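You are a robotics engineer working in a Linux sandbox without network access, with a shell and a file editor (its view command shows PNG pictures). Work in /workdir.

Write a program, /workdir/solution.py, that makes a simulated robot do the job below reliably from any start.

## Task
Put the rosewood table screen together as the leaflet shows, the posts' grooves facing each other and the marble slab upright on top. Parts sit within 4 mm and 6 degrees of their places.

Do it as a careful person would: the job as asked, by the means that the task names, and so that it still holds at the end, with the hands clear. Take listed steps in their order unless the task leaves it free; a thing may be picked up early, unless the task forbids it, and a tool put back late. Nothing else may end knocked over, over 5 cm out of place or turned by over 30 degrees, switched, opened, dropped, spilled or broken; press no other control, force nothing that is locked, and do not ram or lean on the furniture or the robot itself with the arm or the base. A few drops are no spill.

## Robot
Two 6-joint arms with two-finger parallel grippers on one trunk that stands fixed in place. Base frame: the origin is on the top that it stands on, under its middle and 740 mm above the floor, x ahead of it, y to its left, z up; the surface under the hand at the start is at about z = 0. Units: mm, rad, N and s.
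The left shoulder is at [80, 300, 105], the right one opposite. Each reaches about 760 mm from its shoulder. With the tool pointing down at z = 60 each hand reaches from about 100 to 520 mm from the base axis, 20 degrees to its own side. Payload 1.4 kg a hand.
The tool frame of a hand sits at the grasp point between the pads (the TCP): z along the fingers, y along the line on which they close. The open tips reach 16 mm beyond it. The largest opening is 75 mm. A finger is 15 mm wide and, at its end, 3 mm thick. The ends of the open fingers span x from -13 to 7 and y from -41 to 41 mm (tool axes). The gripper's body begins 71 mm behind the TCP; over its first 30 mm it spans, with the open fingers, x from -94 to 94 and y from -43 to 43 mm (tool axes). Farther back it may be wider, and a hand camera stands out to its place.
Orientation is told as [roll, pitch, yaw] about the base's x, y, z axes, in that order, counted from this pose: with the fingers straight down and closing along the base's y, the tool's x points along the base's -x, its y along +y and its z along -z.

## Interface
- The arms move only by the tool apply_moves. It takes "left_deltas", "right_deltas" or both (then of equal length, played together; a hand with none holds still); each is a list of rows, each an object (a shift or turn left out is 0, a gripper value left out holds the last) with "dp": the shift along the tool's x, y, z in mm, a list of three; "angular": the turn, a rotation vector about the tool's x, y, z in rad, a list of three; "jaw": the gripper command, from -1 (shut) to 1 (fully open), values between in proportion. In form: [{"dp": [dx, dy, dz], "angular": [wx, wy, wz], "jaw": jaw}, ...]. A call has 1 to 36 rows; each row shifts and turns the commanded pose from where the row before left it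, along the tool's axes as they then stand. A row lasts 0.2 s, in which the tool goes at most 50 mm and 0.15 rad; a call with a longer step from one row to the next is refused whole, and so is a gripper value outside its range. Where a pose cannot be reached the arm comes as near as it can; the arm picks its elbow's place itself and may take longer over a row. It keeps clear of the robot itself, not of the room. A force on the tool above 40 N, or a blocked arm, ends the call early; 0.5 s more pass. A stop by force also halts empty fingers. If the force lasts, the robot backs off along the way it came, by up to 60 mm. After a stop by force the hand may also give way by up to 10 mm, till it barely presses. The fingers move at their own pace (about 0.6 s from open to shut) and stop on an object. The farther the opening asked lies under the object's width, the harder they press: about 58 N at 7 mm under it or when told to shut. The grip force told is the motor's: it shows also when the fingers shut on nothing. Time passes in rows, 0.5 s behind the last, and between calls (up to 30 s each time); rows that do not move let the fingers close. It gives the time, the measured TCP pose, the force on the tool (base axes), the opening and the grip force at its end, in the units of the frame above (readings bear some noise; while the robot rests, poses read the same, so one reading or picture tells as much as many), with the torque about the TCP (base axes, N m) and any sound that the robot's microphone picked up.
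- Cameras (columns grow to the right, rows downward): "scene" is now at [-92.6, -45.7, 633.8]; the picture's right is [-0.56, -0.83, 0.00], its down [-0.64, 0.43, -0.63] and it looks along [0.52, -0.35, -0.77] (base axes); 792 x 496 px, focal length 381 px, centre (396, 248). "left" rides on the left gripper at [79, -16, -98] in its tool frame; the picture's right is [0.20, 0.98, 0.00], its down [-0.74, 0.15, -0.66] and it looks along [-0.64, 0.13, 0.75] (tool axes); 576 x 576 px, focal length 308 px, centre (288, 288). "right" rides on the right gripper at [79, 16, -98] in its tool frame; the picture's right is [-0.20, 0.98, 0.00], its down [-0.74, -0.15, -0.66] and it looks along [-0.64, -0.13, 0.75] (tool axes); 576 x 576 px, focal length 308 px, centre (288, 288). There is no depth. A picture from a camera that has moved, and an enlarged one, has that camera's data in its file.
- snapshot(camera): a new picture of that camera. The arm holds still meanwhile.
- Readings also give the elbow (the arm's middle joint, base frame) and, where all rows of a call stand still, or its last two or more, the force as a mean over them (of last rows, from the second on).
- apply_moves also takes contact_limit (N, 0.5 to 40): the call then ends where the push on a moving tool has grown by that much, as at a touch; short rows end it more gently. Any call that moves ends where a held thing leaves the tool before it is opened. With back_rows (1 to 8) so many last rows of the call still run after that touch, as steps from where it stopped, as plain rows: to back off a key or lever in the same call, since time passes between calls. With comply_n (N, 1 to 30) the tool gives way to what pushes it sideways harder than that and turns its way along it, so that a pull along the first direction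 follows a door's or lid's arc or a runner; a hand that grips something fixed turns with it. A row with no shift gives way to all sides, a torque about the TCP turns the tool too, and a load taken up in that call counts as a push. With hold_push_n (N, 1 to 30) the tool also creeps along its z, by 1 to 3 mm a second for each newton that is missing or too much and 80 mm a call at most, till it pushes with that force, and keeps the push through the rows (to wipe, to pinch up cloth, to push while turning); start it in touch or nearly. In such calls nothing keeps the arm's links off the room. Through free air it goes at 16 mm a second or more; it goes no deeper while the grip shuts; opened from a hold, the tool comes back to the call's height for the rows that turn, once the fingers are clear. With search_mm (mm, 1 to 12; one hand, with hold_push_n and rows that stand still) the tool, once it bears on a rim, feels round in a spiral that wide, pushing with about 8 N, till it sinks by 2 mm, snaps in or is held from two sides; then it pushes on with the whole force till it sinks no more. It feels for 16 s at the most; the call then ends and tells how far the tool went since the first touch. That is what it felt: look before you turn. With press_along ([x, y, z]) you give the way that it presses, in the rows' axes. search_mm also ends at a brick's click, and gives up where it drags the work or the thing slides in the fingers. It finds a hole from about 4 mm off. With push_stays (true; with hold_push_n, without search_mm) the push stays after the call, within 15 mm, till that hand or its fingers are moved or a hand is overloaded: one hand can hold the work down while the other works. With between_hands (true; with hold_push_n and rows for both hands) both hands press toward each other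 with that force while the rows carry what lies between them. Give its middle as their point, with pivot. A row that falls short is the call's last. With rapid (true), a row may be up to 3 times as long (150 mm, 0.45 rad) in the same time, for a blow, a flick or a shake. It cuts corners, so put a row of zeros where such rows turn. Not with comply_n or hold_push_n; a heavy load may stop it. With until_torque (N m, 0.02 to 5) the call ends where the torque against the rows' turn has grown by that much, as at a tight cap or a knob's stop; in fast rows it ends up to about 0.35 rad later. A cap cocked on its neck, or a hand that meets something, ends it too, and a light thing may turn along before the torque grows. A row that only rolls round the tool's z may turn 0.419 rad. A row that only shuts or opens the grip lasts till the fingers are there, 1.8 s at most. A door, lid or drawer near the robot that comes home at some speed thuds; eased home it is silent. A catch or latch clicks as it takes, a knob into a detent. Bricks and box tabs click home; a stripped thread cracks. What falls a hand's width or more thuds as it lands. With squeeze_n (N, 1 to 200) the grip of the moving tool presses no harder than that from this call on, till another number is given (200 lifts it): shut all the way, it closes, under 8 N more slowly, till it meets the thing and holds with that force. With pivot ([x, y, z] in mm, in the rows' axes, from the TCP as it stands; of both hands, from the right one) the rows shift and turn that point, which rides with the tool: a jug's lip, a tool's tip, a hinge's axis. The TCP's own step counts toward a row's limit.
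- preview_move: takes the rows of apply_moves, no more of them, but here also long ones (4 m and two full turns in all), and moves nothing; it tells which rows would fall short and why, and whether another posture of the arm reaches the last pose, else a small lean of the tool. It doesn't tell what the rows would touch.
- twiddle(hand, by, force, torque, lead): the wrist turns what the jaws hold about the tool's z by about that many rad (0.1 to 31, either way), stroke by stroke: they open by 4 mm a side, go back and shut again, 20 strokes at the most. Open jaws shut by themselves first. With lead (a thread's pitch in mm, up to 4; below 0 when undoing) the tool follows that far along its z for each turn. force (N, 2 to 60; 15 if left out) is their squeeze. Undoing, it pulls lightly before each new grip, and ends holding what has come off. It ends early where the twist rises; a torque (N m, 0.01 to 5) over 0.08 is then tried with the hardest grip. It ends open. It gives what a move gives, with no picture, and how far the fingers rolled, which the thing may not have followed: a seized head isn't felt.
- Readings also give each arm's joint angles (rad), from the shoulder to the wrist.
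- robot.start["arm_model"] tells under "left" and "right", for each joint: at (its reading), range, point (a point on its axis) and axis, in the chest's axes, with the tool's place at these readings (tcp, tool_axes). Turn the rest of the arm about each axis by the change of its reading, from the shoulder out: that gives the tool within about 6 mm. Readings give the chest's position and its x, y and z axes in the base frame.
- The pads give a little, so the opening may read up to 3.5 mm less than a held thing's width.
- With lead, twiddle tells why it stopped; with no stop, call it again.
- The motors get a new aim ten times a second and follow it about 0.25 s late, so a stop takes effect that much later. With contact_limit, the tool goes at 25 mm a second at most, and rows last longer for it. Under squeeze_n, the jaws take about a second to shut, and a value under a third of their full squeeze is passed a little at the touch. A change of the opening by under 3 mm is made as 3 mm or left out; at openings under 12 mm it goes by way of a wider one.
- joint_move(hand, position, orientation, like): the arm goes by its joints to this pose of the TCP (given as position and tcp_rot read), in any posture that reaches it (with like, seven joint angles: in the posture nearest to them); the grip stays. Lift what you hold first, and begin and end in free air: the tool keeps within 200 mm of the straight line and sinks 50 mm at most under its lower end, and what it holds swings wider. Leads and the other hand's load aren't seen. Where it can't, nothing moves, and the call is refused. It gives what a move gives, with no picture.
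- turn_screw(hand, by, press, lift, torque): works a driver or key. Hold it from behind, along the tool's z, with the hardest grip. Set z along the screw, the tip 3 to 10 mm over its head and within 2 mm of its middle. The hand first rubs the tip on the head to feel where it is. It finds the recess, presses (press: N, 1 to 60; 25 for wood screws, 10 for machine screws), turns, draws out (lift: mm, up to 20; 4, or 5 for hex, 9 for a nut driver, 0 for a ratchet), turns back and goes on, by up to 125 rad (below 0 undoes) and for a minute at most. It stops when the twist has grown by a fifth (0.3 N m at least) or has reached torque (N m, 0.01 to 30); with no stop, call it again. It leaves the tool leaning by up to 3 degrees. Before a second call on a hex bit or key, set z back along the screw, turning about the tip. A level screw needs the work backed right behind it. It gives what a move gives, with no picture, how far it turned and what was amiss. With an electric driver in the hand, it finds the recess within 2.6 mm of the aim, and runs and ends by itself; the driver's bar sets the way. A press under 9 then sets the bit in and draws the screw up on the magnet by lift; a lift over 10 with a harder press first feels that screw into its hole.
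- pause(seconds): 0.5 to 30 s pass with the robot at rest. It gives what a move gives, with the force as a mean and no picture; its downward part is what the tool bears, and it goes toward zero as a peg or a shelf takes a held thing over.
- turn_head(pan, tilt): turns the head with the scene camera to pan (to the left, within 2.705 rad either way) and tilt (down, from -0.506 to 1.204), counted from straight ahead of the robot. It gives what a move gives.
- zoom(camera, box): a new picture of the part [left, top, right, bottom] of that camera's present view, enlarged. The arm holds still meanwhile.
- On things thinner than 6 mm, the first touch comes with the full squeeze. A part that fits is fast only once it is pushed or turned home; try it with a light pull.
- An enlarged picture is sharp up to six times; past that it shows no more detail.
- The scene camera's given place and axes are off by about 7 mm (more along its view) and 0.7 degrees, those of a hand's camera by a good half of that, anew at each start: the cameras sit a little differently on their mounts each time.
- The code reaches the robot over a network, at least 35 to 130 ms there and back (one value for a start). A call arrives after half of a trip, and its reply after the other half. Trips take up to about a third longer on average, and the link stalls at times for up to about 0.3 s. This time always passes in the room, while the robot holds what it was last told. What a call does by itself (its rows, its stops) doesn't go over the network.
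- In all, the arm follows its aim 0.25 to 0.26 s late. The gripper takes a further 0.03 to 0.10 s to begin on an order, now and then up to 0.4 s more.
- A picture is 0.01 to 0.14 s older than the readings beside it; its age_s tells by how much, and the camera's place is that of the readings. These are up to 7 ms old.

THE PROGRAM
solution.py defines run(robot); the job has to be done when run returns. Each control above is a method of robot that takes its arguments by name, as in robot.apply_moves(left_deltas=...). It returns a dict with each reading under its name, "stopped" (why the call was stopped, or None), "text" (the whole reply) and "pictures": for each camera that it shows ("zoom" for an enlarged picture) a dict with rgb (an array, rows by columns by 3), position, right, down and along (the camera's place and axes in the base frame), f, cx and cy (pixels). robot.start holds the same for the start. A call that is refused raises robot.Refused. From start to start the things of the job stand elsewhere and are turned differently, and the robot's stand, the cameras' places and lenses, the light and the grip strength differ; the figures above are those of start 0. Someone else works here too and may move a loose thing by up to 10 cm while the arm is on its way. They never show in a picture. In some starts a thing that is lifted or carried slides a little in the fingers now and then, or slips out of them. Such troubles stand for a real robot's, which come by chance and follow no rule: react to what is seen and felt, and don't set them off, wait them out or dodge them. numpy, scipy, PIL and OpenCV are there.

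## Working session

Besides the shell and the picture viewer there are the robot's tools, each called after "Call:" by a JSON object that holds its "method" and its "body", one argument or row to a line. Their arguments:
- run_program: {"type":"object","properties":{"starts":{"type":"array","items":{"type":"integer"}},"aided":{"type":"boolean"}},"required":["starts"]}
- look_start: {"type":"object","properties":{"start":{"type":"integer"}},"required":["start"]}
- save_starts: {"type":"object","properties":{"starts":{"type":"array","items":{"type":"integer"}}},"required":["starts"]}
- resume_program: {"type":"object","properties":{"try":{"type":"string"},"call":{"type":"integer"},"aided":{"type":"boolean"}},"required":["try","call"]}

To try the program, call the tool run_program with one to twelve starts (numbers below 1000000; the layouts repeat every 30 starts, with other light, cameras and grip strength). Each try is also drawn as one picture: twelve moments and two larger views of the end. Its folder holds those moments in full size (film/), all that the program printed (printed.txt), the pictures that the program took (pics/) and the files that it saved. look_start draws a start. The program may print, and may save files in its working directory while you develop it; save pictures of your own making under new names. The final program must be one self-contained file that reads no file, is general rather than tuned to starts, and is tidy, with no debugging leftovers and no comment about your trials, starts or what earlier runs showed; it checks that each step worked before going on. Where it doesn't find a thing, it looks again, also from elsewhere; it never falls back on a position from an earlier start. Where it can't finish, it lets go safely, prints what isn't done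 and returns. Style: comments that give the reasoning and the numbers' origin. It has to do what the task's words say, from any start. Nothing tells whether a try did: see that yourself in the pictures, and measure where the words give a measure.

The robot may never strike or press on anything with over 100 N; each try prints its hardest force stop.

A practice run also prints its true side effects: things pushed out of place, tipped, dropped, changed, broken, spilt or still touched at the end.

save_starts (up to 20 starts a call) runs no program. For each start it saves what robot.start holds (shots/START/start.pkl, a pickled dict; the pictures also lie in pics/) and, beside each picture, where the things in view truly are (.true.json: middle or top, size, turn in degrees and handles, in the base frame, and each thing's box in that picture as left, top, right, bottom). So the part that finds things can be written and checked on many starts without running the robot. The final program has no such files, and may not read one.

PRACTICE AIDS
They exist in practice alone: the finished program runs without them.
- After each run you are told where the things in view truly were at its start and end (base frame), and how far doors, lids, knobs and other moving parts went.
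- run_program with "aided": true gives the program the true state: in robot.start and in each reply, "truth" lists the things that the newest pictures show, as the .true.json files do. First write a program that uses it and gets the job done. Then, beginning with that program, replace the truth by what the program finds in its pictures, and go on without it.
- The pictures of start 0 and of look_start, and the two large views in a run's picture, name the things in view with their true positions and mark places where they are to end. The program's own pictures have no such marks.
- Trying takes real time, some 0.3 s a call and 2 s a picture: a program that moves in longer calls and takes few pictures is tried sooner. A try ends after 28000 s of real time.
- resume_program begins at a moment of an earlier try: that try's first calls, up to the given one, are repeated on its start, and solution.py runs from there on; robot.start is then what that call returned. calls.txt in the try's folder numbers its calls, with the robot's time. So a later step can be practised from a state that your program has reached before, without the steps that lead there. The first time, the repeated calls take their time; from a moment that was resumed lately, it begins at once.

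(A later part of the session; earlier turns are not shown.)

```bash
cd /workdir/src; cat i_eyes.py
```

```text
# ---------------------------------------------------------------------------------------------
# Looking
# ---------------------------------------------------------------------------------------------

# Share of a model's edges that a fit finds: 0.4 to 0.85 if it is true, by the light; at most 0.33
# after a wide search in a wrong place, and under 0.2 on the bare table.
FOUND, STILL_THERE = 0.45, 0.27
LIKELY = {'leaflet': 0.15, 'post': 0.62, 'rail': 0.62}    # colour scores worth a closer look; else 0.5
VAGUE = 0.8            # degrees of doubt in a hand's camera, as are left after its first look
HEAD_TILT = 0.887      # shows the table from the robot's foot to the leaflet
# The head is read more exactly than this, but fits err anew from each of its poses.  A millimetre
# of that between two tilts would be taken for four in the mount, and show when the head next pans.
HEAD_ERROR = spread(1.5, 0.05)
MOUNT_ERROR = spread([2.5, 2.5, 5], 0.3)    # of a hand's camera: half as much as the head's
PLAY = spread([0.7, 0.7, 0.3], 0.8)         # of a part in its slot or seat
THINGS = ('holder', 'leaflet1', 'leaflet2', 'stand', 'post1', 'post2', 'rail', *SLOTS)


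def node_of(camera):
    return f'{camera} camera'


def verdict(fit):
    """Whether a thing is there by this fit: True, False, or None if too little of it shows."""
    if fit is None or fit.shown < 0.12 and fit.support < 0.6:
        return None
    return True if fit.support > STILL_THERE else False if fit.shown > 0.3 else None


class Eyes:
    def __init__(self, robot, belief, arms):
        self.robot, self.belief, self.arms = robot, belief, arms
        self.lenses = {camera: View(node_of(camera), picture) for camera, picture in robot.start['pictures'].items()}
        self.mounts = {}
        self.contents = {'holder': SLOTS}    # what stands in the things that are yet to be found
        self.fallen = set()                  # kinds of which a part may lie any way up
        self.unproven = set()                # fallen posts, whose grooves may have been out of sight
        self.last_seen = {}                  # where the thing of each kind was that has gone last
        self.mirages = np.zeros((0, 3))      # middles of things that were not there after all
        # The head's mount is off by some 7 mm and 0.7 degrees, most of it along the view.
        belief.put('head', None, camera_pose(robot.start['pictures']['scene']), HEAD_ERROR)
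        belief.put(node_of('scene'), 'head', np.eye(4), spread([4, 4, 8], 0.5))

    def mount(self, side):
        """Learn where a resting hand's camera is said to sit."""
        picture = self.robot.snapshot(camera=side)['pictures'][side]
        self.mounts[side] = inverse(NOMINAL[side].tool(self.belief.joints[side])) @ camera_pose(picture)
        self.belief.put(node_of(side), side, self.mounts[side], MOUNT_ERROR)

    def mistrust(self, side):
        """Have an arm's errors learnt anew."""
        for node, cov in ((side, TERMS_ERROR), (f'{side} base', BASE_ERROR), (node_of(side), MOUNT_ERROR)):
            self.belief.loosen(node, cov)

    def view(self, camera, window=None):
        if window is None:
            picture = self.robot.snapshot(camera=camera)['pictures'][camera]
        else:
            picture = self.robot.zoom(camera=camera, box=window)['pictures']['zoom']
        if camera in SIDES:
            joints = self.arms[camera].solve(camera_pose(picture) @ inverse(self.mounts[camera]))
            if np.isfinite(joints).all():
                self.arms[camera].note_joints(joints, self.belief.opening[camera])
        return View(node_of(camera), picture, window and self.lenses[camera].grey)

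    def turn_head(self, pan, tilt=HEAD_TILT):
        self.robot.turn_head(pan=float(pan), tilt=float(tilt))
        picture = self.robot.snapshot(camera='scene')['pictures']['scene']
        self.belief.put('head', None, camera_pose(picture), HEAD_ERROR)
        return View(node_of('scene'), picture)

    def close_up(self, camera, points, margin):
        """An enlarged view of these points of the base frame, with some mm round them."""
        lens = self.lenses[camera]
        seen = apply(inverse(self.belief.pose(lens.camera)), points)
        if camera == 'scene' and not lens.covers(seen, 25).all():
            x, y, z = points.mean(0) - self.belief.pose('head')[:3, 3]
            self.turn_head(np.arctan2(y, x), min(np.arctan2(-z, np.hypot(x, y)), 1.2))
            seen = apply(inverse(self.belief.pose(lens.camera)), points)
        pixels, border = lens.project(seen), margin * lens.focal / np.maximum(seen[:, 2:], 50)
        low, high = np.clip([(pixels - border).min(0), (pixels + border).max(0)], 0, lens.size)
        share = max(((high - low) / lens.size).max(), 1 / 5)
        if share > 0.9:
            return self.view(camera)
        low = np.clip((low + high - share * lens.size) / 2, 0, (1 - share) * lens.size)
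        return self.view(camera, np.r_[low, low + share * lens.size].round().tolist())

    def corners(self, names):
        return np.vstack([apply(self.belief.pose(name), shape_of(name).corners) for name in names])

    def freedoms(self, name):
        """Covariances of how a thing may have moved, when it has: the likely way first."""
        parent, pose = self.belief.parent[name], self.belief.local[name]
        if parent is None:
            slides, into = on_table(name, pose, 10, 6), adjoint(shift(*shape_of(name).centre))
            return [slides] + [0.5 * slides + into @ spread(5, 2.5) @ into.T] * (name == 'panel')    # it may lean
        if parent in SIDES:
            # Between the pads it slides downward, and hardly turns.  Seen edge on, it would fit
            # many a wrong pose if it were given more freedom.
            down = np.r_[unit(self.belief.pose(parent)[2, :3] * [1, 0, 1]), 0, 0, 0]
            slides = spread([0.8, 0.3, 0.8], np.array([0.5, 1.5, 0.5])) + 7 ** 2 * np.outer(down, down)
            return [adjoint(inverse(pose)) @ cov @ adjoint(inverse(pose)).T
                    for cov in (slides, spread([5, 0.3, 5], np.array([0.5, 4, 0.5])))]
        if parent == 'holder':    # its slots are wide enough to lean in
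            return [spread([0.7, 0.8, 0.4], np.array([6, 1.5, 1.5])), spread([2, 2, 5], np.array([10, 4, 3]))]
        if name in BARS:    # they can push the posts aside, or bind
            return [spread([2.5, 1.2, height], np.array([1.2, 0.7, 0.7])) for height in (0.7, 15)]
        splay = [spread(0.3, np.array([0.6, 3.0, 0.5]))] * (kind_of(name) == 'post')
        return [spread([0.6, 0.8, 3], 1.5), *splay, spread([0.6, 0.8, 6], 1.5)]

    def around(self, eye):
        """The bodies other than the camera's own housing."""
        return [(owner, body, pose) for owner, body, pose in self.belief.bodies()
                if not body.holds(apply(inverse(pose), eye[None, :3, 3]), 3.0)[0]]

    def model(self, view, name):
        """The thing with all that stands in it, and whatever may hide them in this view."""
        belief, family = self.belief, self.belief.family(name)
        members = [(shape_of(member), np.eye(4) if member == name else belief.local[member]) for member in family]
        eye = belief.pose(view.camera)
        others = [(body, inverse(eye) @ pose, 8.0 if owner in SIDES and node_of(owner) != view.camera else 1.0)
                  for owner, body, pose in self.around(eye) if owner not in family]
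        return members, others

    def fit(self, view, name, slack_cov=0.0):
        members, others = self.model(view, name)
        expected = self.belief.relative(view.camera, name)[0]
        return fit_model(view, members, expected, self.belief.doubt(view.camera, name) + slack_cov, others)

    def possible(self, view, name, fit):
        """A part cannot be lower than its slot or seat, however well some parallel edge there fits.

        A leaflet faces its reader; turned round, its model would fit the ruled lines of the print.
        """
        if kind_of(name) == 'leaflet':
            return inverse(fit.pose)[Y, 3] < 0
        parent = self.belief.parent[name]
        seats = [pose for seat, pose in PLACES.get(parent, {}).items() if kind_of(seat) == kind_of(name)]
        return not seats or (inverse(self.belief.relative(view.camera, parent)[0]) @ fit.pose - seats[0])[2, 3] > -6

    def is_pinned(self, view, name, fit):
        """The edges of a post or rail that lies would fit anywhere along it, so its ends have to show."""
        return (kind_of(name) not in ('post', 'rail') or self.belief.parent[name] is not None
                or ends_show(view, shape_of(name), fit.pose, [other[:2] for other in self.model(view, name)[1]]))

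    def vagueness(self, camera, name):
        """Degrees by which a camera may be tilted against a thing: 3 for an untried arm, 0.3 for a practised one."""
        return np.sqrt(np.trace(self.belief.doubt(camera, name)[3:5, 3:5])) / DEG

    def take_bearings(self, view, name):
        """Recognise the stand or the holder from an arm that may be 40 mm and 7 degrees off its readings.

        So wide a search often stops halfway, and is taken up from there.  A true fit then finds half
        of the edges or more; a wrong one finds up to 0.4, and would spoil all that follows.
        """
        fit, (members, others) = self.fit(view, name), self.model(view, name)
        while fit:
            again = fit_model(view, members, fit.pose, self.belief.doubt(view.camera, name) / 2, others)
            if not again or again.support < fit.support + 0.02:
                break
            fit = again
        if not fit or fit.shown < 0.15 or fit.support < STILL_THERE + 0.06 * min(self.vagueness(view.camera, name), 3):
            return None
        self.belief.observe(view.camera, name, fit.pose, fit.information)
        return True

    def recognise(self, view, name):
        """Correct the belief by this view of a thing.  True, False, or None if too little shows."""
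        if name in PLACES and view.camera != node_of('scene') and self.vagueness(view.camera, name) > VAGUE:
            return self.take_bearings(view, name)
        if name == 'slab' and node_of(self.belief.parent[name]) == view.camera:
            if slide := slide_of(view, SHAPES[name], self.belief.relative(view.camera, name)[0]):
                self.belief.local[name] = self.belief.local[name] @ shift(z=-slide)
                self.belief.loosen(name, spread([1, 0.2, 1.5], 0.3))
        freedoms = self.freedoms(name)
        self.belief.loosen(name, 0.04 ** 2 * freedoms[0])
        fit, taken = self.fit(view, name), 0.0
        # The grip tells that a held part is there.  Where it is, the head may judge only if much of it shows.
        held = self.belief.parent[name] in SIDES
        shown = 0.45 if held and view.camera == node_of('scene') else 0.12
        # Stand and holder have too many edges for a wrong fit to find a good third of them.
        least = STILL_THERE if held else 0.36 if name in PLACES else FOUND
        for freedom in freedoms:
            moved = fit and self.fit(view, name, freedom)
            if (moved and moved.shown > shown and moved.support > least and self.possible(view, name, moved)
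                    and outdoes(view, moved, fit)
                    and (gap(fit.pose, moved.pose)[0] < 10 or self.is_pinned(view, name, moved))):
                fit, taken = moved, freedom
        self.belief.loosen(name, taken)
        if verdict(fit):
            self.belief.observe(view.camera, name, fit.pose, fit.information)
        return verdict(fit)

    def view_of(self, camera, names):
        doubt = max(np.sqrt(self.belief.doubt(node_of(camera), name).diagonal()[:3].max()) for name in names)
        points = self.corners([member for name in names for member in self.belief.family(name)])
        return self.close_up(camera, points, 14 + 2.5 * doubt)

    def look(self, camera, names):
        """Look at the things in one picture; tells for each whether it was there.

        What stands in a thing that has just been missed cannot be judged.
        """
        view, seen = self.view_of(camera, names), {}
        for name in names:
            seen[name] = None if seen.get(self.belief.parent[name]) is False else self.recognise(view, name)
        return seen

    def has_risen(self, camera, name):
        """Whether a thing that should lie on the table is seen to have been pulled up."""
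        view = self.close_up(camera, self.corners([name]), 40)
        down, up = self.fit(view, name), self.fit(view, name, spread([1.5, 1.5, 15], np.array([3, 3, 1])))
        return bool(down and up and outdoes(view, up, down) and (self.belief.pose(view.camera) @ up.pose)[2, 3] > 7)

    def notches(self, camera, name):
        """How clearly, from 0 to 1, the groove's notch shows in a standing post's top, for each quarter turn.

        The groove's long edges are dark on dark, and tell much less.
        """
        view, scores = self.view_of(camera, [name]), np.zeros(4)
        for quarter in range(4):
            if fit := self.fit(view, name, self.freedoms(name)[0]):
                x, y, z = fit.edges.points.T
                notch = agreement(view, fit.pose, fit.edges)[(x > 0) & (np.abs(y) < 5) & (z > POST_LENGTH - 0.1)]
                scores[quarter] = notch.sum() / max(len(notch), 8)
            self.belief.relabel(name, turn(Z, 90 * DEG))
        return scores

    def forget(self, name):
        if self.belief.parent[name] is not None or kind_of(name) == 'bracket':
            self.fallen.add(kind_of(name))
        self.last_seen[kind_of(name)] = self.corners([name]).mean(0) * [1, 1, 0]
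        self.contents[name] = {member: self.belief.local[member] for member in self.belief.family(name)[1:]}
        self.belief.drop(name)

    def refute(self, name):
        """Forget a thing that is not where it was believed to be; what was seen there may deceive again."""
        self.mirages = np.vstack([self.mirages, apply(self.belief.pose(name), shape_of(name).centre[None])])
        self.forget(name)

    def on_table(self):
        return [name for name in self.belief.things()
                if self.belief.parent[name] is None and kind_of(name) != 'leaflet']

    def forget_loose_parts(self):
        """When the work is stuck, one of them may have been taken for another."""
        for name in self.on_table():
            if kind_of(name) in ORDER:
                self.forget(name)

    def review(self):
        """Look again at all that is known, and forget what has gone."""
        for name in self.on_table():
            view = self.view_of('scene', [name])
            if self.recognise(view, name) is False:
                self.refute(name)
                continue
            # Parts that stand in it are partly hidden: good enough to count them, not to measure them.
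            for member in self.belief.family(name)[1:]:
                if verdict(self.fit(view, member)) is False and self.recognise(view, member) is False:
                    self.forget(member)

    def missing(self, kind=None):
        """The things to be looked for; what stands in a missing thing will be found with it."""
        elsewhere = [member for name, members in self.contents.items() if name not in self.belief.parent
                     for member in members]
        return [name for name in THINGS if kind in (None, kind_of(name))
                and name not in self.belief.parent and name not in elsewhere]

    def lacking(self):
        """A leaflet is only an obstacle, and one that the head cannot see is out of the way."""
        return [name for name in self.missing() if kind_of(name) != 'leaflet']

    def suppose(self, name, parent, pose):
        self.belief.put(name, parent, pose, spread(0.1, 0.1))
        self.belief.loosen(name, self.freedoms(name)[-1])
        for member, place in self.contents.get(name, {}).items():
            self.belief.put(member, name, place, PLAY)

    def reseat(self):
        """A part in a slot can only lean.  One view may put it 3 mm too deep, where no grip would fit."""
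        slots = [slot @ end for slot in SLOTS.values() for end in BOTH_WAYS]
        for name in self.belief.family('holder')[1:]:
            pose = self.belief.local[name]
            slot = min(slots, key=lambda slot: sum(gap(slot, pose)))
            self.belief.put(name, 'holder', slot @ turn(X, untwist(inverse(slot) @ pose)[3]), PLAY)

    def credit(self, view, name, fit):
        """How strongly edges and colours speak for a fit; 0 if they leave doubt."""
        members, others = self.model(view, name)
        others = [(shape, fit.pose @ place) for shape, place in members[1:]] + [other[:2] for other in others]
        others += [(MARBLE, fit.pose)] * (name == 'slab')
        # A true fit matches by 0.7 or more.  A leaflet is printed all over, so there only the edges tell.
        match = 0.85 if kind_of(name) == 'leaflet' else colour_match(view, shape_of(name), fit.pose, others)
        # Colour makes up for the faint edges of dark wood; the light parts look just like their holder.
        colour = 0.4 * (match - 0.7) * (name == 'holder' or shape_of(name).colour != 'boxwood')
        middle = apply(self.belief.pose(view.camera) @ fit.pose, shape_of(name).centre[None])
        deceived = min((np.linalg.norm(self.mirages - middle, axis=1) < 25).sum(), 3)
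        if fit.support + colour < FOUND + 0.04 * deceived or match < 0.6:
            return 0.0
        # The empty slot has the panel's colour and edges like its own, but no carving.
        carving = agreement(view, fit.pose, fit.edges)[fit.edges.carved]
        if name == 'panel' and (carving.sum() < 0.35 * carving.size or not carving_shows(view, fit.pose, others)):
            return 0.0
        # Each edge that is found speaks for a model, and each that is missing against it.
        # A post that is taken end for end has nearly as many, but its match is 0.1 lower.
        return (fit.support - STILL_THERE) * fit.edges.weights.sum() + 200 * match

    def identify(self, camera, guesses):
        """Enlarge the place of these guesses (kind, parent, pose) and take the one that fits best.

        Returns the thing's name, or None, and whether it is sure.
        """
        belief = self.belief
        points = [apply(belief.pose(parent) @ pose, SHAPES[kind].corners) for kind, parent, pose in guesses]
        view, trials = self.close_up(camera, np.vstack(points), 30), []
        for kind, parent, pose in guesses:
            for name in self.missing(kind)[:1]:
                self.suppose(name, parent, pose)
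                fit = self.fit(view, name)
                if fit and fit.shown > 0.35 and self.possible(view, name, fit):
                    off = (belief.pose(view.camera) @ fit.pose - belief.pose(name))[:3] @ [*SHAPES[kind].centre, 1]
                    # A peg has no play in its mortise.  Beside an empty one, other edges make up half a bracket.
                    astray = parent and name not in BARS and np.hypot(*off[:2]) > 7
                    if not astray and (credit := self.credit(view, name, fit)):
                        trials.append((credit, fit, np.linalg.norm(off), name, parent, pose))
                belief.drop(name)
        if not trials:
            return None, False
        _, fit, distance, name, *place = max(trials, key=lambda trial: trial[0])
        self.suppose(name, *place)
        # A leaflet's fit can be millimetres off, which must not be put down to the camera.
        belief.observe(view.camera, name, fit.pose, fit.information / (25 if kind_of(name) == 'leaflet' else 1))
        if kind_of(name) == 'post' and 'post' in self.fallen:
            self.unproven.add(name)
        # A fit that has come a long way may have stopped short of the truth; for a leaflet that will do.
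        return name, (distance < 18 or kind_of(name) == 'leaflet') and self.is_pinned(view, name, fit)

    def try_usual_places(self, camera, kind):
        """A part that has got away may well be in a slot or seat, and look there like one that lies."""
        for parent, places in PLACES.items():
            for pose in (pose for seat, pose in places.items() if kind_of(seat) == kind):
                taken = any(gap(pose, self.belief.local[name])[0] < 10 for name in self.belief.family(parent)[1:])
                if parent in self.belief.parent and kind in self.fallen and self.missing(kind) and not taken:
                    poses = pose @ turn(Z, np.arange(4 if kind == 'post' else 1) * 90 * DEG)
                    self.identify(camera, [(kind, parent, turned) for turned in poses])
        if kind == 'panel' and kind in self.fallen and self.missing(kind):
            self.try_carving(camera)

    def try_carving(self, camera):
        """A fallen panel may lie on the holder or lean on anything; its carving tells how."""
        view = self.close_up(camera, self.last_seen['panel'][None], 130)
        poses = [max(self.belief.pose(view.camera) @ pose @ PANEL_TURNS, key=lambda pose: pose[2, Z])
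                 for pose in carved_faces(view)]
        if guesses := [('panel', None, pose) for pose in poses if -20 < pose[2] @ [*SHAPES['panel'].centre, 1] < 100]:
            self.identify(camera, guesses)

    def ground_panel(self):
        """One view leaves the height of a fallen panel in doubt, but it rests on the table or the holder."""
        belief, skin = self.belief, SHAPES['panel'].skin
        for _ in range(3):
            pose = belief.pose('panel')
            footprint = apply(inverse(belief.pose('holder')) @ pose, skin) * [1, 1, 0]
            over = SHAPES['holder'].holds(footprint + 10 * UP, -3.0)
            heights = apply(pose, skin)[:, 2] - HOLDER_TOP * over
            if abs(heights.min()) < 8:
                rate = np.r_[pose[2, :3], np.cross(skin[heights.argmin()], pose[2, :3])]
                belief.observe(None, 'panel', shift(z=-heights.min()) @ pose, np.outer(rate, rate) / 0.5 ** 2)

    def survey(self):
        """Search the whole table with the head's camera."""
        if not self.lacking():
            return
        shots = [(self.turn_head(pan), self.belief.pose('head')) for pan in (0.35, -0.7)]
        for kind in dict.fromkeys(map(kind_of, THINGS)):
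            self.try_usual_places('scene', kind)
            for view, head in shots:
                self.comb('scene', view, head @ self.belief.local[view.camera], kind)

    def glance(self, side):
        """Take in all that a hand's camera sees."""
        view = self.view(side)
        for name in self.on_table():
            self.recognise(view, name)
        for kind in dict.fromkeys(map(kind_of, self.lacking())):
            self.try_usual_places(side, kind)
            self.comb(side, view, self.belief.pose(view.camera), kind)

    def in_sight(self, side, q, points):
        """For each posture, which points the hand's camera would see well."""
        cameras = self.belief.linkage(side).tool(q) @ self.mounts[side]
        rays = points - cameras[:, None, :3, 3]
        seen, distance = rays @ cameras[:, :3, :3], np.linalg.norm(rays, axis=2)
        # The fingers cover the lower half of the picture.
        return (self.lenses[side].covers(seen, 110) & (seen[..., 1] < 0)
                & (distance < 420) & (rays[..., 2] < -0.55 * distance))

    def hidden(self, points):
        """Which of the points the head's camera cannot see."""
        eye = self.belief.pose(node_of('scene'))[:3, 3]
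        hidden = np.zeros(len(points), bool)
        for _, body, pose in self.belief.bodies():
            hidden |= body.hides(apply(inverse(pose), eye[None])[0], apply(inverse(pose), points), 5.0)
            hidden &= ~body.holds(apply(inverse(pose), points), 5.0)
        return hidden

    def comb(self, camera, view, eye, kind):
        """Try the likeliest places for a missing kind of thing in one view."""
        if not self.missing(kind):
            return
        covered = silhouettes(view, eye, [piece[1:] for piece in self.around(eye)], 1)
        found = [place for rest in self.rests(kind) for place in search(view, eye, covered, kind, rest)]
        found = [(score, pose, apply(pose, SHAPES[kind].centre[None])) for score, pose in found
                 if score > LIKELY.get(kind, 0.5)]
        tried = []
        # A thing that has fallen or been moved is seldom over 100 mm from where it was.
        for _, pose, centre in sorted(found, key=lambda place: max(
                np.linalg.norm(place[2] - self.last_seen.get(kind, place[2])) - 100, 0) / 300 - place[0]):
            if not self.missing(kind) or len(tried) > 2:
                break
            taken = any(shape_of(name).holds(apply(inverse(at), centre), 12.0)[0]
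                        for name, at in self.belief.scene().items())
            if not taken and all(np.linalg.norm(centre - other) > 15 for other in tried):
                tried.append(centre)
                self.make_sure(camera, kind, pose)

    def make_sure(self, camera, kind, pose):
        """Identify what lies at a likely place; if that leaves doubt, once more from where the fit ended."""
        for _ in range(2):
            name, sure = self.identify(camera, self.look_alikes(kind, pose))
            if sure or name is None:
                return
            kind, pose = kind_of(name), self.belief.pose(name)
            self.belief.drop(name)

    def rests(self, kind):
        return RESTS.get(kind, [])[:None if kind in self.fallen else 1]

    def look_alikes(self, kind, pose):
        """Guesses that show much the same patch of colour."""
        centre = shift(*(pose @ [*SHAPES[kind].centre, 1])[:2])
        if kind in ('holder', 'stand'):
            return [(kind, None, centre @ end @ inverse(centre) @ pose) for end in BOTH_WAYS]
        if kind not in ('post', 'rail'):
            return [(kind, None, pose)]
        length = pose[:3, Z if kind == 'post' else X]
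        lying = centre @ turn(Z, np.arctan2(length[1], length[0]))
        return [('rail', None, lying)] + [('post', None, lying @ end @ rest)
                                          for rest in self.rests('post') for end in BOTH_WAYS]
```

```bash
cd /workdir/src; cat j_job.py
```

```text
# ---------------------------------------------------------------------------------------------
# The job
# ---------------------------------------------------------------------------------------------

PRACTICE_VIEWS = 6
PUSH = 2.5             # N; enough to overcome the joints' friction and slide down a chamfer
TOUCH = 0.2            # N; a chamfer takes as much, which would swing the slab's far end 1.5 mm out over its post
GIVE = 1.5             # mm by which the arm then reads lower, though the part has not moved
# Where a peg that has landed on a rim is tried, and how widely it is rubbed there: (x, y, radius).
# A chamfer catches it from 1.5 mm off.
PEG_TRIES = ((0, 0, 1.6), (0, 0, 2.4), (0, 0, 3.2), (-3.5, 0, 2.4), (1.5, 3.5, 2.4), (1.5, -3.5, 2.4),
             (-2.5, 4.5, 2.4), (-2.5, -4.5, 2.4), (4.5, 0, 2.4), (-6.5, 0, 2.4))
# Rubbed on a post's top, a bar would only drag the post along, so it comes down anew: (off the post, across).
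BAR_TRIES = ((1, 0), (1, 2), (1, -2), (3, 0), (3, 2.5), (3, -2.5), (5.5, 0), (2, 4.5), (2, -4.5), (8, 0))
# A bar has under 1 mm of play lengthwise, so it goes in one end first: slanted, and moved aside.
# With this gap to the groove's floor, it may be 2 mm off either way before the shoulder lands on the
# post, or the tenon only grazes the groove's lip and pushes the post aside.
SLANT, END_GAP = 3.5 * DEG, 1.6
SPLAYED = 6.0          # mm between the posts' tops; a tenon beside its groove adds 9 or more
LEAN = spread([0.15, 0.15, 0.05], np.array([0.7, 0.7, 1.2]))    # of a post in its mortise
# Of the 4 mm and 6 degrees that the task allows, the rest is for the error of measuring.
SEATED, TRUE, SQUARE = 3.5, 2.5, 4.5 * DEG    # the slab is set true twice before less will do
MOST_STEPS, MOST_TROUBLES = 45, 12

# A place for a part: its pose in the parent's frame, how far above that it is let go, and the
# ways from there into free air for the laden hand and for the open one.
Spot = namedtuple('Spot', 'parent pose drop laden_way open_way')
# A stretch of the way down: poses of the hand, the leading point in the tool frame, how far that
# point may be left above its goal, and the (step, sways) to be tried if it is left higher; these are
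# twists about the point, and with no sways the way is gone again.  The arm is braced for a `touch`.
# A step that has helped is kept, until a stage begins `afresh`.
Stage = namedtuple('Stage', 'way point allowed tries touch afresh', defaults=[0.0, False])


class Job:
    def __init__(self, robot):
        self.robot, self.belief = robot, Belief()
        self.arms = {side: Arm(robot, self.belief, side) for side in SIDES}
        self.eyes = Eyes(robot, self.belief, self.arms)
        self.room = self.working = None
        self.practised, self.failed = set(), []
        self.steps = self.stand_moves = self.truings = self.troubles = 0

    # ----- Getting about

    def space(self, side):
        return self.room.space(side, bodies_of(self.belief.scene()))

    def skin(self, side):
        """The hand as it is now, with what it holds."""
        held = [apply(self.belief.local[name], shape_of(name).skin) for name in self.belief.family(side)[1:]]
        return np.vstack([hand_skin(side, round(self.arms[side].opening())), *held])

    def go(self, side, q):
        for _ in range(3):
            if self.arms[side].travel(self.space(side), q, self.skin(side), (ROOMY, 12.0, 6.0)):
                return
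            self.arms[side].rear()
        raise Trouble(f'the {side} arm finds no free way')

    def use(self, side):
        """Only one arm is out at a time."""
        if self.working not in (None, side):
            self.go(self.working, self.room.parked[self.working])
        self.working = side

    def wake(self):
        """Draw both arms in, out of the head camera's way."""
        parked, reach = {}, []
        for side, arm in self.arms.items():
            start = arm.joints()
            parked[side] = np.r_[start[0], PARKED[1:]]
            reach += [apply(pose, body.corners) for q in (start, parked[side])
                      for body, pose in NOMINAL[side].bodies(q, WIDEST)]
            # Up first: the hand may start right behind the slab.
            arm.swing([start - [0, 0.3, 0, 0, 0, 0], parked[side]])
            self.eyes.mount(side)
        self.room = Room(self.belief, parked, np.vstack(reach))

    def withdraw(self):
        """From wherever the working arm is: set down what it holds, back out and draw it in."""
        if self.working is None:
            return
        side, belief = self.working, self.belief
        arm = self.arms[side]
        for name in belief.family(side)[1:]:
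            if arm.opening() > 3.0:
                self.set_down(arm)
            self.eyes.forget(name)
        belief.load[side] = NO_LOAD
        if arm.squeezing:
            arm.set_opening(min(arm.opening() + 12, WIDEST))
        self.back_out(arm)
        self.use(None)

    def set_down(self, arm):
        """Lower the hand until it or its load meets something: straight down, or else by the shoulder."""
        space, skin, drops = self.space(arm.side), self.skin(arm.side), np.arange(0, 400, 2.0)
        plumb = space.arm.joints(shift(z=-drops) @ arm.pose(), planning=False)
        for way in (plumb, arm.joints() + np.outer(drops / 400, [0, 1, 0, 0, 0, 0])):
            way = way[np.logical_and.accumulate(slack(way) > 0)]
            free = space.clear(apply(space.arm.tool(way), skin), 0.5)
            if not free.all():
                return arm.follow(way[:free.argmin() + 1:2])

    def back_out(self, arm):
        space, skin = self.space(arm.side), self.skin(arm.side)
        for _ in range(4):
            if space.clear(apply(arm.pose(), skin), ROOMY):
                return
            way = space.way_out(arm.pose(), skin)
            if way is not None:
                return arm.line(along(way, arm.pose()), 5.0)
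            arm.rear()

    # ----- Finding things

    def take_stock(self):
        """Check what is known and find what is missing: with the head's camera, then with a hand's."""
        self.eyes.review()
        self.eyes.survey()
        if 'stand' in self.belief.parent or 'holder' in self.belief.parent:
            self.room.widen(self.belief.scene())
            self.look_round()
        if lacking := self.eyes.lacking():
            if self.troubles % 2:
                self.eyes.forget_loose_parts()
            raise Trouble(f"not found: {', '.join(lacking)}")
        self.eyes.reseat()
        if 'panel' in self.eyes.on_table():
            self.eyes.ground_panel()
        self.room.widen(self.belief.scene())
        self.use(None)
        for side, arm in self.arms.items():
            if (q := self.room.farther_out(side)) is not self.room.parked[side]:
                self.room.parked[side] = q
                arm.swing([q])
        if self.top_bar():
            self.inspect()

    def look_round(self):
        """Look into the head camera's blind spots, beginning where a thing was last, or near the others."""
        table = np.mgrid[0:600:30, -630:631:30, 5:6].reshape(3, -1).T.astype(float)
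        table = table[inside(self.room.limits, table)]
        known = self.belief.pose('stand' if 'stand' in self.belief.parent else 'holder')[:3, 3]
        worth = 0.1 + self.eyes.hidden(table)
        for looks in range(7):
            if not self.eyes.lacking():
                return
            last = self.eyes.last_seen.get(kind_of(self.eyes.lacking()[0]))
            middle, reach = (known, 200) if last is None or looks > 2 else (last, 70)
            near, options = np.exp(-np.linalg.norm(table - middle, axis=1) / reach), []
            for side in SIDES:
                q = self.free_postures(side)
                options.append((side, q, self.eyes.in_sight(side, q, table) @ (near * worth)))
            if side := self.peek(options):
                worth[self.eyes.in_sight(side, self.arms[side].joints()[None], table)[0]] *= 0.25

    def free_postures(self, side):
        """Random postures with the hand pointing down and so clear that the arm's errors do not matter."""
        random, space, found = np.random.default_rng(self.troubles), self.space(side), []
        for _ in range(15):
            q = random.uniform(JOINT_LOW + 0.2, JOINT_HIGH - 0.2, (10000, 6))
            tools = NOMINAL[side].tool(q)
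            q = q[(tools[:, 2, 2] < -0.4) & (np.abs(tools[:, 2, 3] - 180) < 80)
                  & (np.abs(NOMINAL[side].joints(tools) - q).max(1) < 1e-6)]
            found.append(q[space.fits(q, hand_skin(side, WIDEST)[::9], 45.0)])
        return np.vstack(found)

    def peek(self, options):
        """Look from the best posture that can be got to, of (side, postures, merits); tells the side."""
        for side, postures, merits in sorted(options, key=lambda option: -option[2].max(initial=-np.inf)):
            self.use(side)
            space, skin = self.space(side), hand_skin(side, WIDEST)
            if any(self.arms[side].travel(space, q, skin, (35.0, ROOMY)) for q in postures[np.argsort(-merits)[:20]]):
                self.eyes.glance(side)
                return side
        return None

    def practise(self, side):
        """Look at the stand or the holder from very different postures, to learn the arm's errors."""
        q = self.free_postures(side)
        marks = np.array([self.belief.pose(name)[:3, 3] + 20 * UP for name in ('stand', 'holder')])
        q = q[self.eyes.in_sight(side, q, marks).any(1)]
        chosen = [WORKING_POSTURE]
        for _ in range(min(PRACTICE_VIEWS, len(q))):
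            chosen.append(q[np.min([np.linalg.norm(q - other, axis=1) for other in chosen], 0).argmax()])
        del chosen[0]
        while chosen:
            here = self.arms[side].joints()
            nearest = chosen.pop(np.argmin([np.linalg.norm(here - other) for other in chosen]))
            self.peek([(side, q, -np.linalg.norm(q - nearest, axis=1))])
        if min(self.eyes.vagueness(node_of(side), name) for name in PLACES) > 2 * VAGUE:
            raise Trouble(f'the {side} camera recognises neither the stand nor the holder')
        self.practised.add(side)

    def must_see(self, side, names, extras=()):
        """Look with the hand's camera; what is not there, nor for the head's camera, is lost."""
        seen = self.eyes.look(side, [*extras, *names])
        for name in names:
            if seen[name] is False or seen[name] is None and self.belief.parent[name] is None:
                there = self.eyes.look('scene', [name])[name]
                if not there and seen[name] is False:
                    if self.belief.parent[name] != side:
                        self.eyes.refute(name)
                    raise Trouble(f'the {name} is not where it was')
                # If the hand's camera still misses so large a thing, the fault is in the arm's model.
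                if name in PLACES and seen[name] is False and self.eyes.look(side, names)[name] is False:
                    self.eyes.mistrust(side)
                    self.practised.discard(side)
                    raise Trouble(f"the {side} camera and the head's disagree about the {name}")

    # ----- Handling

    def grip(self, move, spot):
        name, side, grasp = move[:3]
        arm, belief = self.arms[side], self.belief
        names = [spot.parent, name] if spot.parent else [name]
        if name == 'panel':
            belief.relabel(name, min(PANEL_TURNS, key=lambda turned: gap(belief.local[name] @ turned, spot.pose)[1]))
        # Of a thin part that lies flat the fingers get only the upper edge, unless they touch the table.
        flat = kind_of(name) in TOPPLING and abs(belief.pose(name)[2, Y]) > 0.7
        on_part, way = inverse(belief.pose(name)) @ shift(z=-TIP_CLEAR * flat) @ move.hand, spot.open_way

        def hand(back=0.0):
            return shift(*back * unit(way[0])) @ belief.pose(name) @ on_part

        arm.set_opening(grasp.opening)
        self.go(side, arm.joints_for(along(way, hand())[-1]))
        self.must_see(side, names)
        arm.line([*along(way, hand())[-2::-1], hand(22.0)], 10.0)
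        self.must_see(side, names)
        arm.settle(hand(RUN_UP), way[0], 1.2)
        arm.line(hand())
        if np.linalg.norm(arm.miss(hand())) > 2.0:
            arm.learn(hand())
            arm.line(hand())
            if np.linalg.norm(arm.miss(hand())) > 6.0:
                raise Trouble(f'the hand does not get to the {name}')
        arm.set_opening(0.0)
        if not holds(arm, grasp):
            if belief.parent[name] is None and arm.opening() < 3.0:
                self.eyes.refute(name)
            raise Trouble(f'the grip on the {name} is {arm.opening():.0f} mm wide')
        belief.hand_over(name, side, grasp.pose)

    def lift(self, move, spot):
        """Take the held part straight up out of the spot, and on into free air."""
        name, side = move[:2]
        arm, belief = self.arms[side], self.belief
        belief.load[side] = WEIGHTS[kind_of(name)], belief.local[name][:3] @ [*shape_of(name).centre, 1]
        entry = entry_of(name, belief.pose(spot.parent) @ spot.pose, spot.parent == 'stand')
        start, way = arm.pose(), belief.pose(name)[:3, Z] if spot.parent == 'holder' else UP    # it may lean there
        lifted = shift(*way * (max(entry[2, 3] - belief.pose(name)[2, 3], 0) + 3)) @ start
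        arm.line([start, lifted])
        if spot.parent == 'stand' and any(self.eyes.has_risen(camera, 'stand') for camera in (side, 'scene')):
            arm.line(start)
            self.let_go(move, spot)
            raise Trouble(f'the {name} sticks in the stand')
        arm.line(along(spot.laden_way, lifted), 8.0)
        self.must_see(side, [name])

    def rub(self, arm, hand, point, hop, sways):
        """Rub a part that has stopped short, with a light push straight down.

        The `sways` are three twists about the point, in the base's axes; the first two go round
        in an ellipse.  Friction would hold the part back, so it gets to a new place by a `hop`.
        """
        here = shift(z=-arm.miss(hand, point)[2]) @ hand
        if hop:
            arm.line([shift(z=6) @ arm.pose(), shift(z=6) @ here, here])
        angles = np.linspace(0, 3 * np.pi, 16)
        ease = np.minimum(1, np.minimum(angles, angles[::-1]) / 1.5)
        motions = (ease * [np.cos(angles), np.sin(angles), np.sin(angles * 5 / 3)]).T @ sways
        arm.line([about(here[:3] @ [*point, 1], motion) @ here for motion in motions], CREEP, PUSH, point)
        # The soft wrist makes the push, which is weak and askew unless the joints before it keep their place.
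        if abs(arm.miss(here, point)[2]) < 2:
            arm.learn(here, 0.7 * (np.arange(6) < 3))

    def lower(self, arm, stages):
        """Creep down through the stages, until the part stops short and no try helps."""
        aside = np.eye(4)
        for way, point, allowed, tries, touch, afresh in stages:
            first = aside = np.eye(4) if afresh else aside
< truncated lines 285-334 >
...ross),
                                             ([home, second], -near, across - near * yaw / (2 * TENON_X)))]
        # In the grooves it can only bind, like a drawer; then it is rocked.
        rocks = [(np.zeros(6), size * np.array([across, pitch * DEG, roll * DEG / 2])) for size in (2.0, 3.0, 4.0)]
        # An end that has missed its groove just pushes the post aside; swung across, it snaps in.
        swings = np.interp(np.arange(33), [0, 6, 18, 28, 32], [0, 3.5, -3.5, 1.5, 0]) / TENON_X
        swung = mouths @ shift(z=np.linspace(-9, -18, 33)) @ turn(Z, swings)
        stages.append(Stage(swung @ inverse(held), foot, 5.0, rocks))
        down = descent(shift(z=spot.drop) @ hand, foot, depth - 18 - spot.drop, rocks)
        return over, [*stages, down[0]._replace(afresh=True), *down[1:]]

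    def posts(self):
        return [name for name in self.belief.family('stand') if kind_of(name) == 'post']

    def top_bar(self):
        """The bar that was put in last, in a list; an empty list if there is none."""
        return [name for name in BARS if self.belief.parent.get(name) == 'stand'][-1:]

    def post_tops(self):
        """The floors of the grooves at their mouths, in the stand's frame."""
        return np.array([self.belief.local[post][:3] @ [POST_X - GROOVE_X, 0, POST_LENGTH, 1] for post in self.posts()])

    def splayed(self):
        return np.abs(self.post_tops()[:, X]).sum() > 2 * GROOVE_X + SPLAYED

    def unsettle(self, bars=()):
        """Whatever has touched the posts may have tipped or righted them, and shifted the bars."""
        for seat, name in self.progress()[0].items():
            if name in self.posts():
                self.belief.put(name, 'stand', SEATS[seat], LEAN)
            elif name in bars:
                pose = min(SEATS[seat] @ BOTH_WAYS, key=lambda pose: gap(pose, self.belief.local[name])[1])
                self.belief.put(name, 'stand', pose, self.eyes.freedoms(name)[0])

    def broadside(self, space):
        """Free postures from which a hand's camera sees the frame from its broad side, and their merits."""
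        side = space.arm.side
        angles = np.mgrid[0:181:180, -70:71:10, 20:61:10, 0:360:15, -20:21:20].reshape(5, -1) * DEG
        (half, aside, down, roll, skew), far = angles, np.array([[230], [280], [330]])
        # The frame is to fill the upper half of the picture, over the fingers; best in the middle of that.
        cameras = (self.belief.pose('stand') @ shift(z=95) @ turn(Z, half + aside) @ turn(X, -90 * DEG - down)
                   @ turn(Z, roll) @ shift(z=-far) @ turn(X, -18 * DEG) @ turn(Y, skew))
        q = space.arm.joints(cameras @ inverse(self.eyes.mounts[side])).reshape(-1, 6)
        good = space.fits(q, hand_skin(side, WIDEST)[::9], 35.0) & (slack(q) > 0.1)
        merits = np.cos(aside) * np.cos(down) - np.abs(far - 290) / 1000 - np.abs(skew) / 2
        return side, q[good], merits.ravel()[good]

    def overhead(self, side, point):
        """Free postures from which a hand's camera sees a point; best steeply and from 200 mm."""
        q = self.free_postures(side)
        q = q[self.eyes.in_sight(side, q, point[None])[:, 0]]
        rays = (self.belief.linkage(side).tool(q) @ self.eyes.mounts[side])[:, :3, 3] - point
        return side, q, unit(rays)[:, Z] - np.abs(np.linalg.norm(rays, axis=1) - 200) / 300

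    def prove_groove(self, name):
        """Find which way a standing post faces; with a hand's camera too, if the head's leaves doubt."""
        self.use(None)
        scores = self.eyes.notches('scene', name)
        if np.diff(np.sort(scores))[-1] < 0.3:
            top = self.belief.pose(name)[:3, 3] + POST_LENGTH * UP
            if side := self.peek([self.overhead(side, top) for side in sorted(self.practised)]):
                scores += self.eyes.notches(side, name)
        self.belief.relabel(name, turn(Z, (scores + [0.1, 0, 0, 0]).argmax() * 90 * DEG))
        self.eyes.unproven.remove(name)

    def inspect(self):
        """Measure the posts and the top bar with a hand's camera too: the head may see them only end on."""
        *_, bar = names = [*self.posts(), *self.top_bar()]
        self.unsettle(names)
        side = self.peek([self.broadside(self.space(side)) for side in sorted(self.practised)])
        if side and self.eyes.look(side, ['stand', *names])[bar] is False:
            self.eyes.refute(bar)
            raise Trouble(f'the {bar} is not in the frame')
        self.use(None)
        self.eyes.look('scene', ['stand', *names])

    def witness(self, side, names):
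        """Look with the resting hand's camera at the frame and at what the working hand holds over it."""
        things = {name: self.belief.pose(name) for name in self.belief.things()}
        arm, space, skin = self.arms[side], self.room.space(side, bodies_of(things), False), hand_skin(side, WIDEST)
        _, postures, merits = self.broadside(space)
        for q in postures[np.argsort(-merits)[:20]]:
            if corners := space.route(arm.joints(), q, skin, 35.0):
                try:
                    arm.swing(corners)
                    if self.eyes.look(side, ['stand'])['stand']:
                        self.eyes.look(side, ['stand', *names])
                finally:
                    arm.travel(space, self.room.parked[side], skin, (35.0, ROOMY, 6.0))
                return

    def put(self, move, spot):
        """Carry the held part to a spot and let it down; tells whether it went home."""
        name, side = move[:2]
        arm, belief = self.arms[side], self.belief
        names = [name, spot.parent] if spot.parent else [name]
        posts = self.posts() if spot.parent == 'stand' and kind_of(name) in BARS else []
        if posts:
            self.unsettle()
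            self.eyes.look('scene', [*posts, 'stand'])

        def entry():
            pose = entry_of(name, belief.pose(spot.parent) @ spot.pose, spot.parent == 'stand')
            return pose @ inverse(belief.local[name])

        def line_up():
            over, stages = self.way_down(name, spot)
            arm.settle(over, UP, 1.0 if spot.parent else 2.0, stages[0].point)

        self.go(side, arm.joints_for(along(spot.laden_way, entry())[-1]))
        self.must_see(side, names, posts)
        arm.line([*along(spot.laden_way, entry())[-2::-1], shift(z=6) @ entry()], 8.0)
        if spot.parent or kind_of(name) in TOPPLING:
            self.must_see(side, names, posts)
            line_up()
            # The hand's camera judges distance along its view poorly; the head's looks across it.
            self.eyes.look('scene', names)
        self.must_see(side, names, posts)
        if name == 'slab' and posts:    # it hides its foot from the one camera, and the hand does from the other
            self.witness(SIDES[1 - SIDES.index(side)], [*posts, name])
        if posts and self.top_bar() and self.splayed():
            raise Trouble('the posts are splayed')
        line_up()
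        self.lower(arm, self.way_down(name, spot)[1])
        # Once it is well in, it is let go even if it binds: it sinks by itself, or can be pressed later.
        height = (belief.pose(name) - belief.pose(spot.parent) @ spot.pose)[2, 3]
        return height < max(depth_of(name, spot) - (14.0 if posts else 7.5), 4.0)

    def let_go(self, move, spot):
        name, side, grasp = move[:3]
        arm, belief = self.arms[side], self.belief
        belief.load[side], end = NO_LOAD, arm.pose()
        arm.line(end)    # takes the push off
        belief.put(name, spot.parent, spot.pose, spread(0.2, 0.2))
        belief.loosen(name, 0.1 * self.eyes.freedoms(name)[0])
        arm.set_opening(grasp.opening)
        arm.line(shift(*20 * unit(spot.open_way[0])) @ end)
        arm.line(along(spot.open_way, end), 8.0)
        self.must_see(side, [spot.parent, name] if spot.parent else [name])

    def is_in(self, name, spot):
        """Whether a held part is so far down in a spot that it can only be drawn straight out."""
        if spot.parent not in self.belief.parent:
            return False
        *aside, height = (self.belief.pose(name) - self.belief.pose(spot.parent) @ spot.pose)[:3, 3]
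        return np.hypot(*aside) < 12 and height < depth_of(name, spot)

    def carry(self, move, source, target):
        """Take the held part to the target; if it will not go in, back to where it came from."""
        arm, at = self.arms[move.side], source
        for spot in [target] * (5 if move.name == 'slab' else 2) + [source]:
            try:
                if at:
                    self.lift(move, at)
                else:
                    self.back_out(arm)
                at = None
                if spot.parent in (None, *self.belief.parent):
                    at = spot
                    if self.put(move, spot):
                        break
                    print(f'The {move.name} does not go home.')
            except Trouble as trouble:
                if not holds(arm, move.grasp):
                    raise
                print(f'Trouble: {trouble}.')
                at = at if at and self.is_in(move.name, at) else None
        else:
            raise Trouble(f'the {move.name} can be put nowhere')
        self.let_go(move, spot)
        if spot is source:
            raise Trouble(f'the {move.name} had to be put back')

    def true_up(self, move, target):
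        """Slide the slab over its seat, which takes rail and posts along, and press it down."""
        self.truings += 1
        stages = self.way_down('slab', target)[1]
        self.arms[move.side].line(stages[-1].way)
        self.lower(self.arms[move.side], [stages[-1]._replace(tries=stages[2].tries)])
        self.let_go(move, target)

    def drag(self, move, target):
        """Slide the stand with its parts to the target."""
        arm, belief = self.arms[move.side], self.belief
        start = belief.pose('stand')
        way = np.concatenate([start[None], straight(start, target.pose, 20, 0.1)]) @ inverse(belief.local['stand'])
        try:
            arm.line(np.concatenate([shift(z=1) @ way, way[-1:]]), 6.0)
        finally:
            pose = belief.pose('stand')
            pose = shift(*pose[:2, 3]) @ turn(Z, np.arctan2(pose[1, 0], pose[0, 0]))
            belief.put('stand', None, pose, on_table('stand', pose, 4, 3))
        self.let_go(move, target._replace(pose=pose))

    # ----- The whole

    def progress(self):
        """Which part stands in which seat, and which of these seats are done."""
        standing, filled, parts = {}, set(), self.belief.family('stand')[1:]
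        for name in parts:
            pose, kind = self.belief.local[name], kind_of(name)
            seat = min((seat for seat in SEATS if kind_of(seat) == kind), key=lambda seat: gap(SEATS[seat], pose)[0])
            standing[seat] = name
            middle, near = shift(*shape_of(name).centre), TRUE if kind == 'slab' and self.truings < 2 else SEATED
            home = any(np.less(gap(SEATS[seat] @ symmetry @ middle, pose @ middle), (near, SQUARE)).all()
                       for symmetry in SYMMETRIES[kind])
            # A panel or rail that stands a little high is pressed down by the next bar.
            if name in self.top_bar():
                home = (home or name != 'slab' and pose[2, 3] < SEATS[seat][2, 3] + 12) and not self.splayed()
            elif kind != 'bracket' and self.top_bar():
                home = True    # the top bar cannot be home without them being so
            if home:
                filled.add(seat)
        return standing, filled

    def undone(self):
        return [seat for seat in SEATS if seat not in self.progress()[1]]

    def step(self):
        """Plan the next move from what is believed now and make it; tells the seat that it was for."""
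        for name in sorted(self.eyes.unproven.intersection(self.posts())):
            self.prove_groove(name)
        belief, (standing, filled) = self.belief, self.progress()
        self.steps += 1
        move = Planner(self.room, belief.scene(), standing, filled, self.failed).next_move(self.stand_moves < 4)
        if move is None:
            self.eyes.forget_loose_parts()
            self.failed.clear()
            raise Trouble('no way is found to go on')
        self.use(move.side)
        if move.side not in self.practised:
            return self.practise(move.side)
        origin, parent = belief.parent[move.name], 'stand' if move.seat else None
        source = Spot(origin, inverse(belief.pose(origin)) @ move.hand @ inverse(move.grasp.pose), 0, *move.ways[1::-1])
        target = Spot(parent, inverse(belief.pose(parent)) @ move.goal, move.drop, *move.ways[2:])
        self.stand_moves += move.name == 'stand'
        # A grasp that has led to trouble costs more, as do those like it; after twice, others get their turn.
        self.failed.append((move.name, move.side, move.grasp))
        self.grip(move, source)
        if move.name == 'stand' and standing:
            self.drag(move, target)
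        elif move.name == 'slab' and origin == 'stand' and not self.splayed():
            self.true_up(move, target)
        else:
            self.carry(move, source, target)
        self.failed.pop()
        return move.seat

    def work(self):
        """Step by step; after each bar and after any trouble, draw back and see how things stand."""
        while self.troubles < MOST_TROUBLES:
            try:
                self.withdraw()
                self.take_stock()
                if not self.undone() or self.steps >= MOST_STEPS:
                    return
                while self.undone() and not self.eyes.lacking() and self.steps < MOST_STEPS:
                    if self.step() in BARS:
                        break
            except (Trouble, self.robot.Refused) as trouble:
                self.troubles += 1
                print(f'Trouble: {trouble}.')


def along(way, pose):
    """The pose moved to each corner of a way."""
    return shift(*way.T) @ pose


def depth_of(name, spot):
    """How far a part goes into a spot."""
    return {None: 0.0, 'holder': SLOT_DEPTH, 'stand': TRAVEL.get(kind_of(name))}[spot.parent]


def descent(hand, point, height, tries=()):
    """Stages from this height down to a pose of the hand, and a little beyond.

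    The arm is so soft that an aim even a whole stage below a touch presses with under 10 N.
    """
    heights = np.linspace(height, -2.5, int(max(height + 2.5, 0) / 15) + 2)[1:]
    return [Stage([shift(z=z) @ hand], point, 5.0, tries) for z in heights]


def holds(arm, grasp):
    """The pads give by up to 3.5 mm."""
    return -3.5 < arm.opening() - grasp.width < 2.0


def run(robot):
    job = Job(robot)
    try:
        job.wake()
        job.work()
        job.withdraw()
    except Trouble as trouble:
        print(f'Trouble: {trouble}.')
    print(f"Not done: {', '.join(job.undone())}." if job.undone() else 'The screen is put together.')
```

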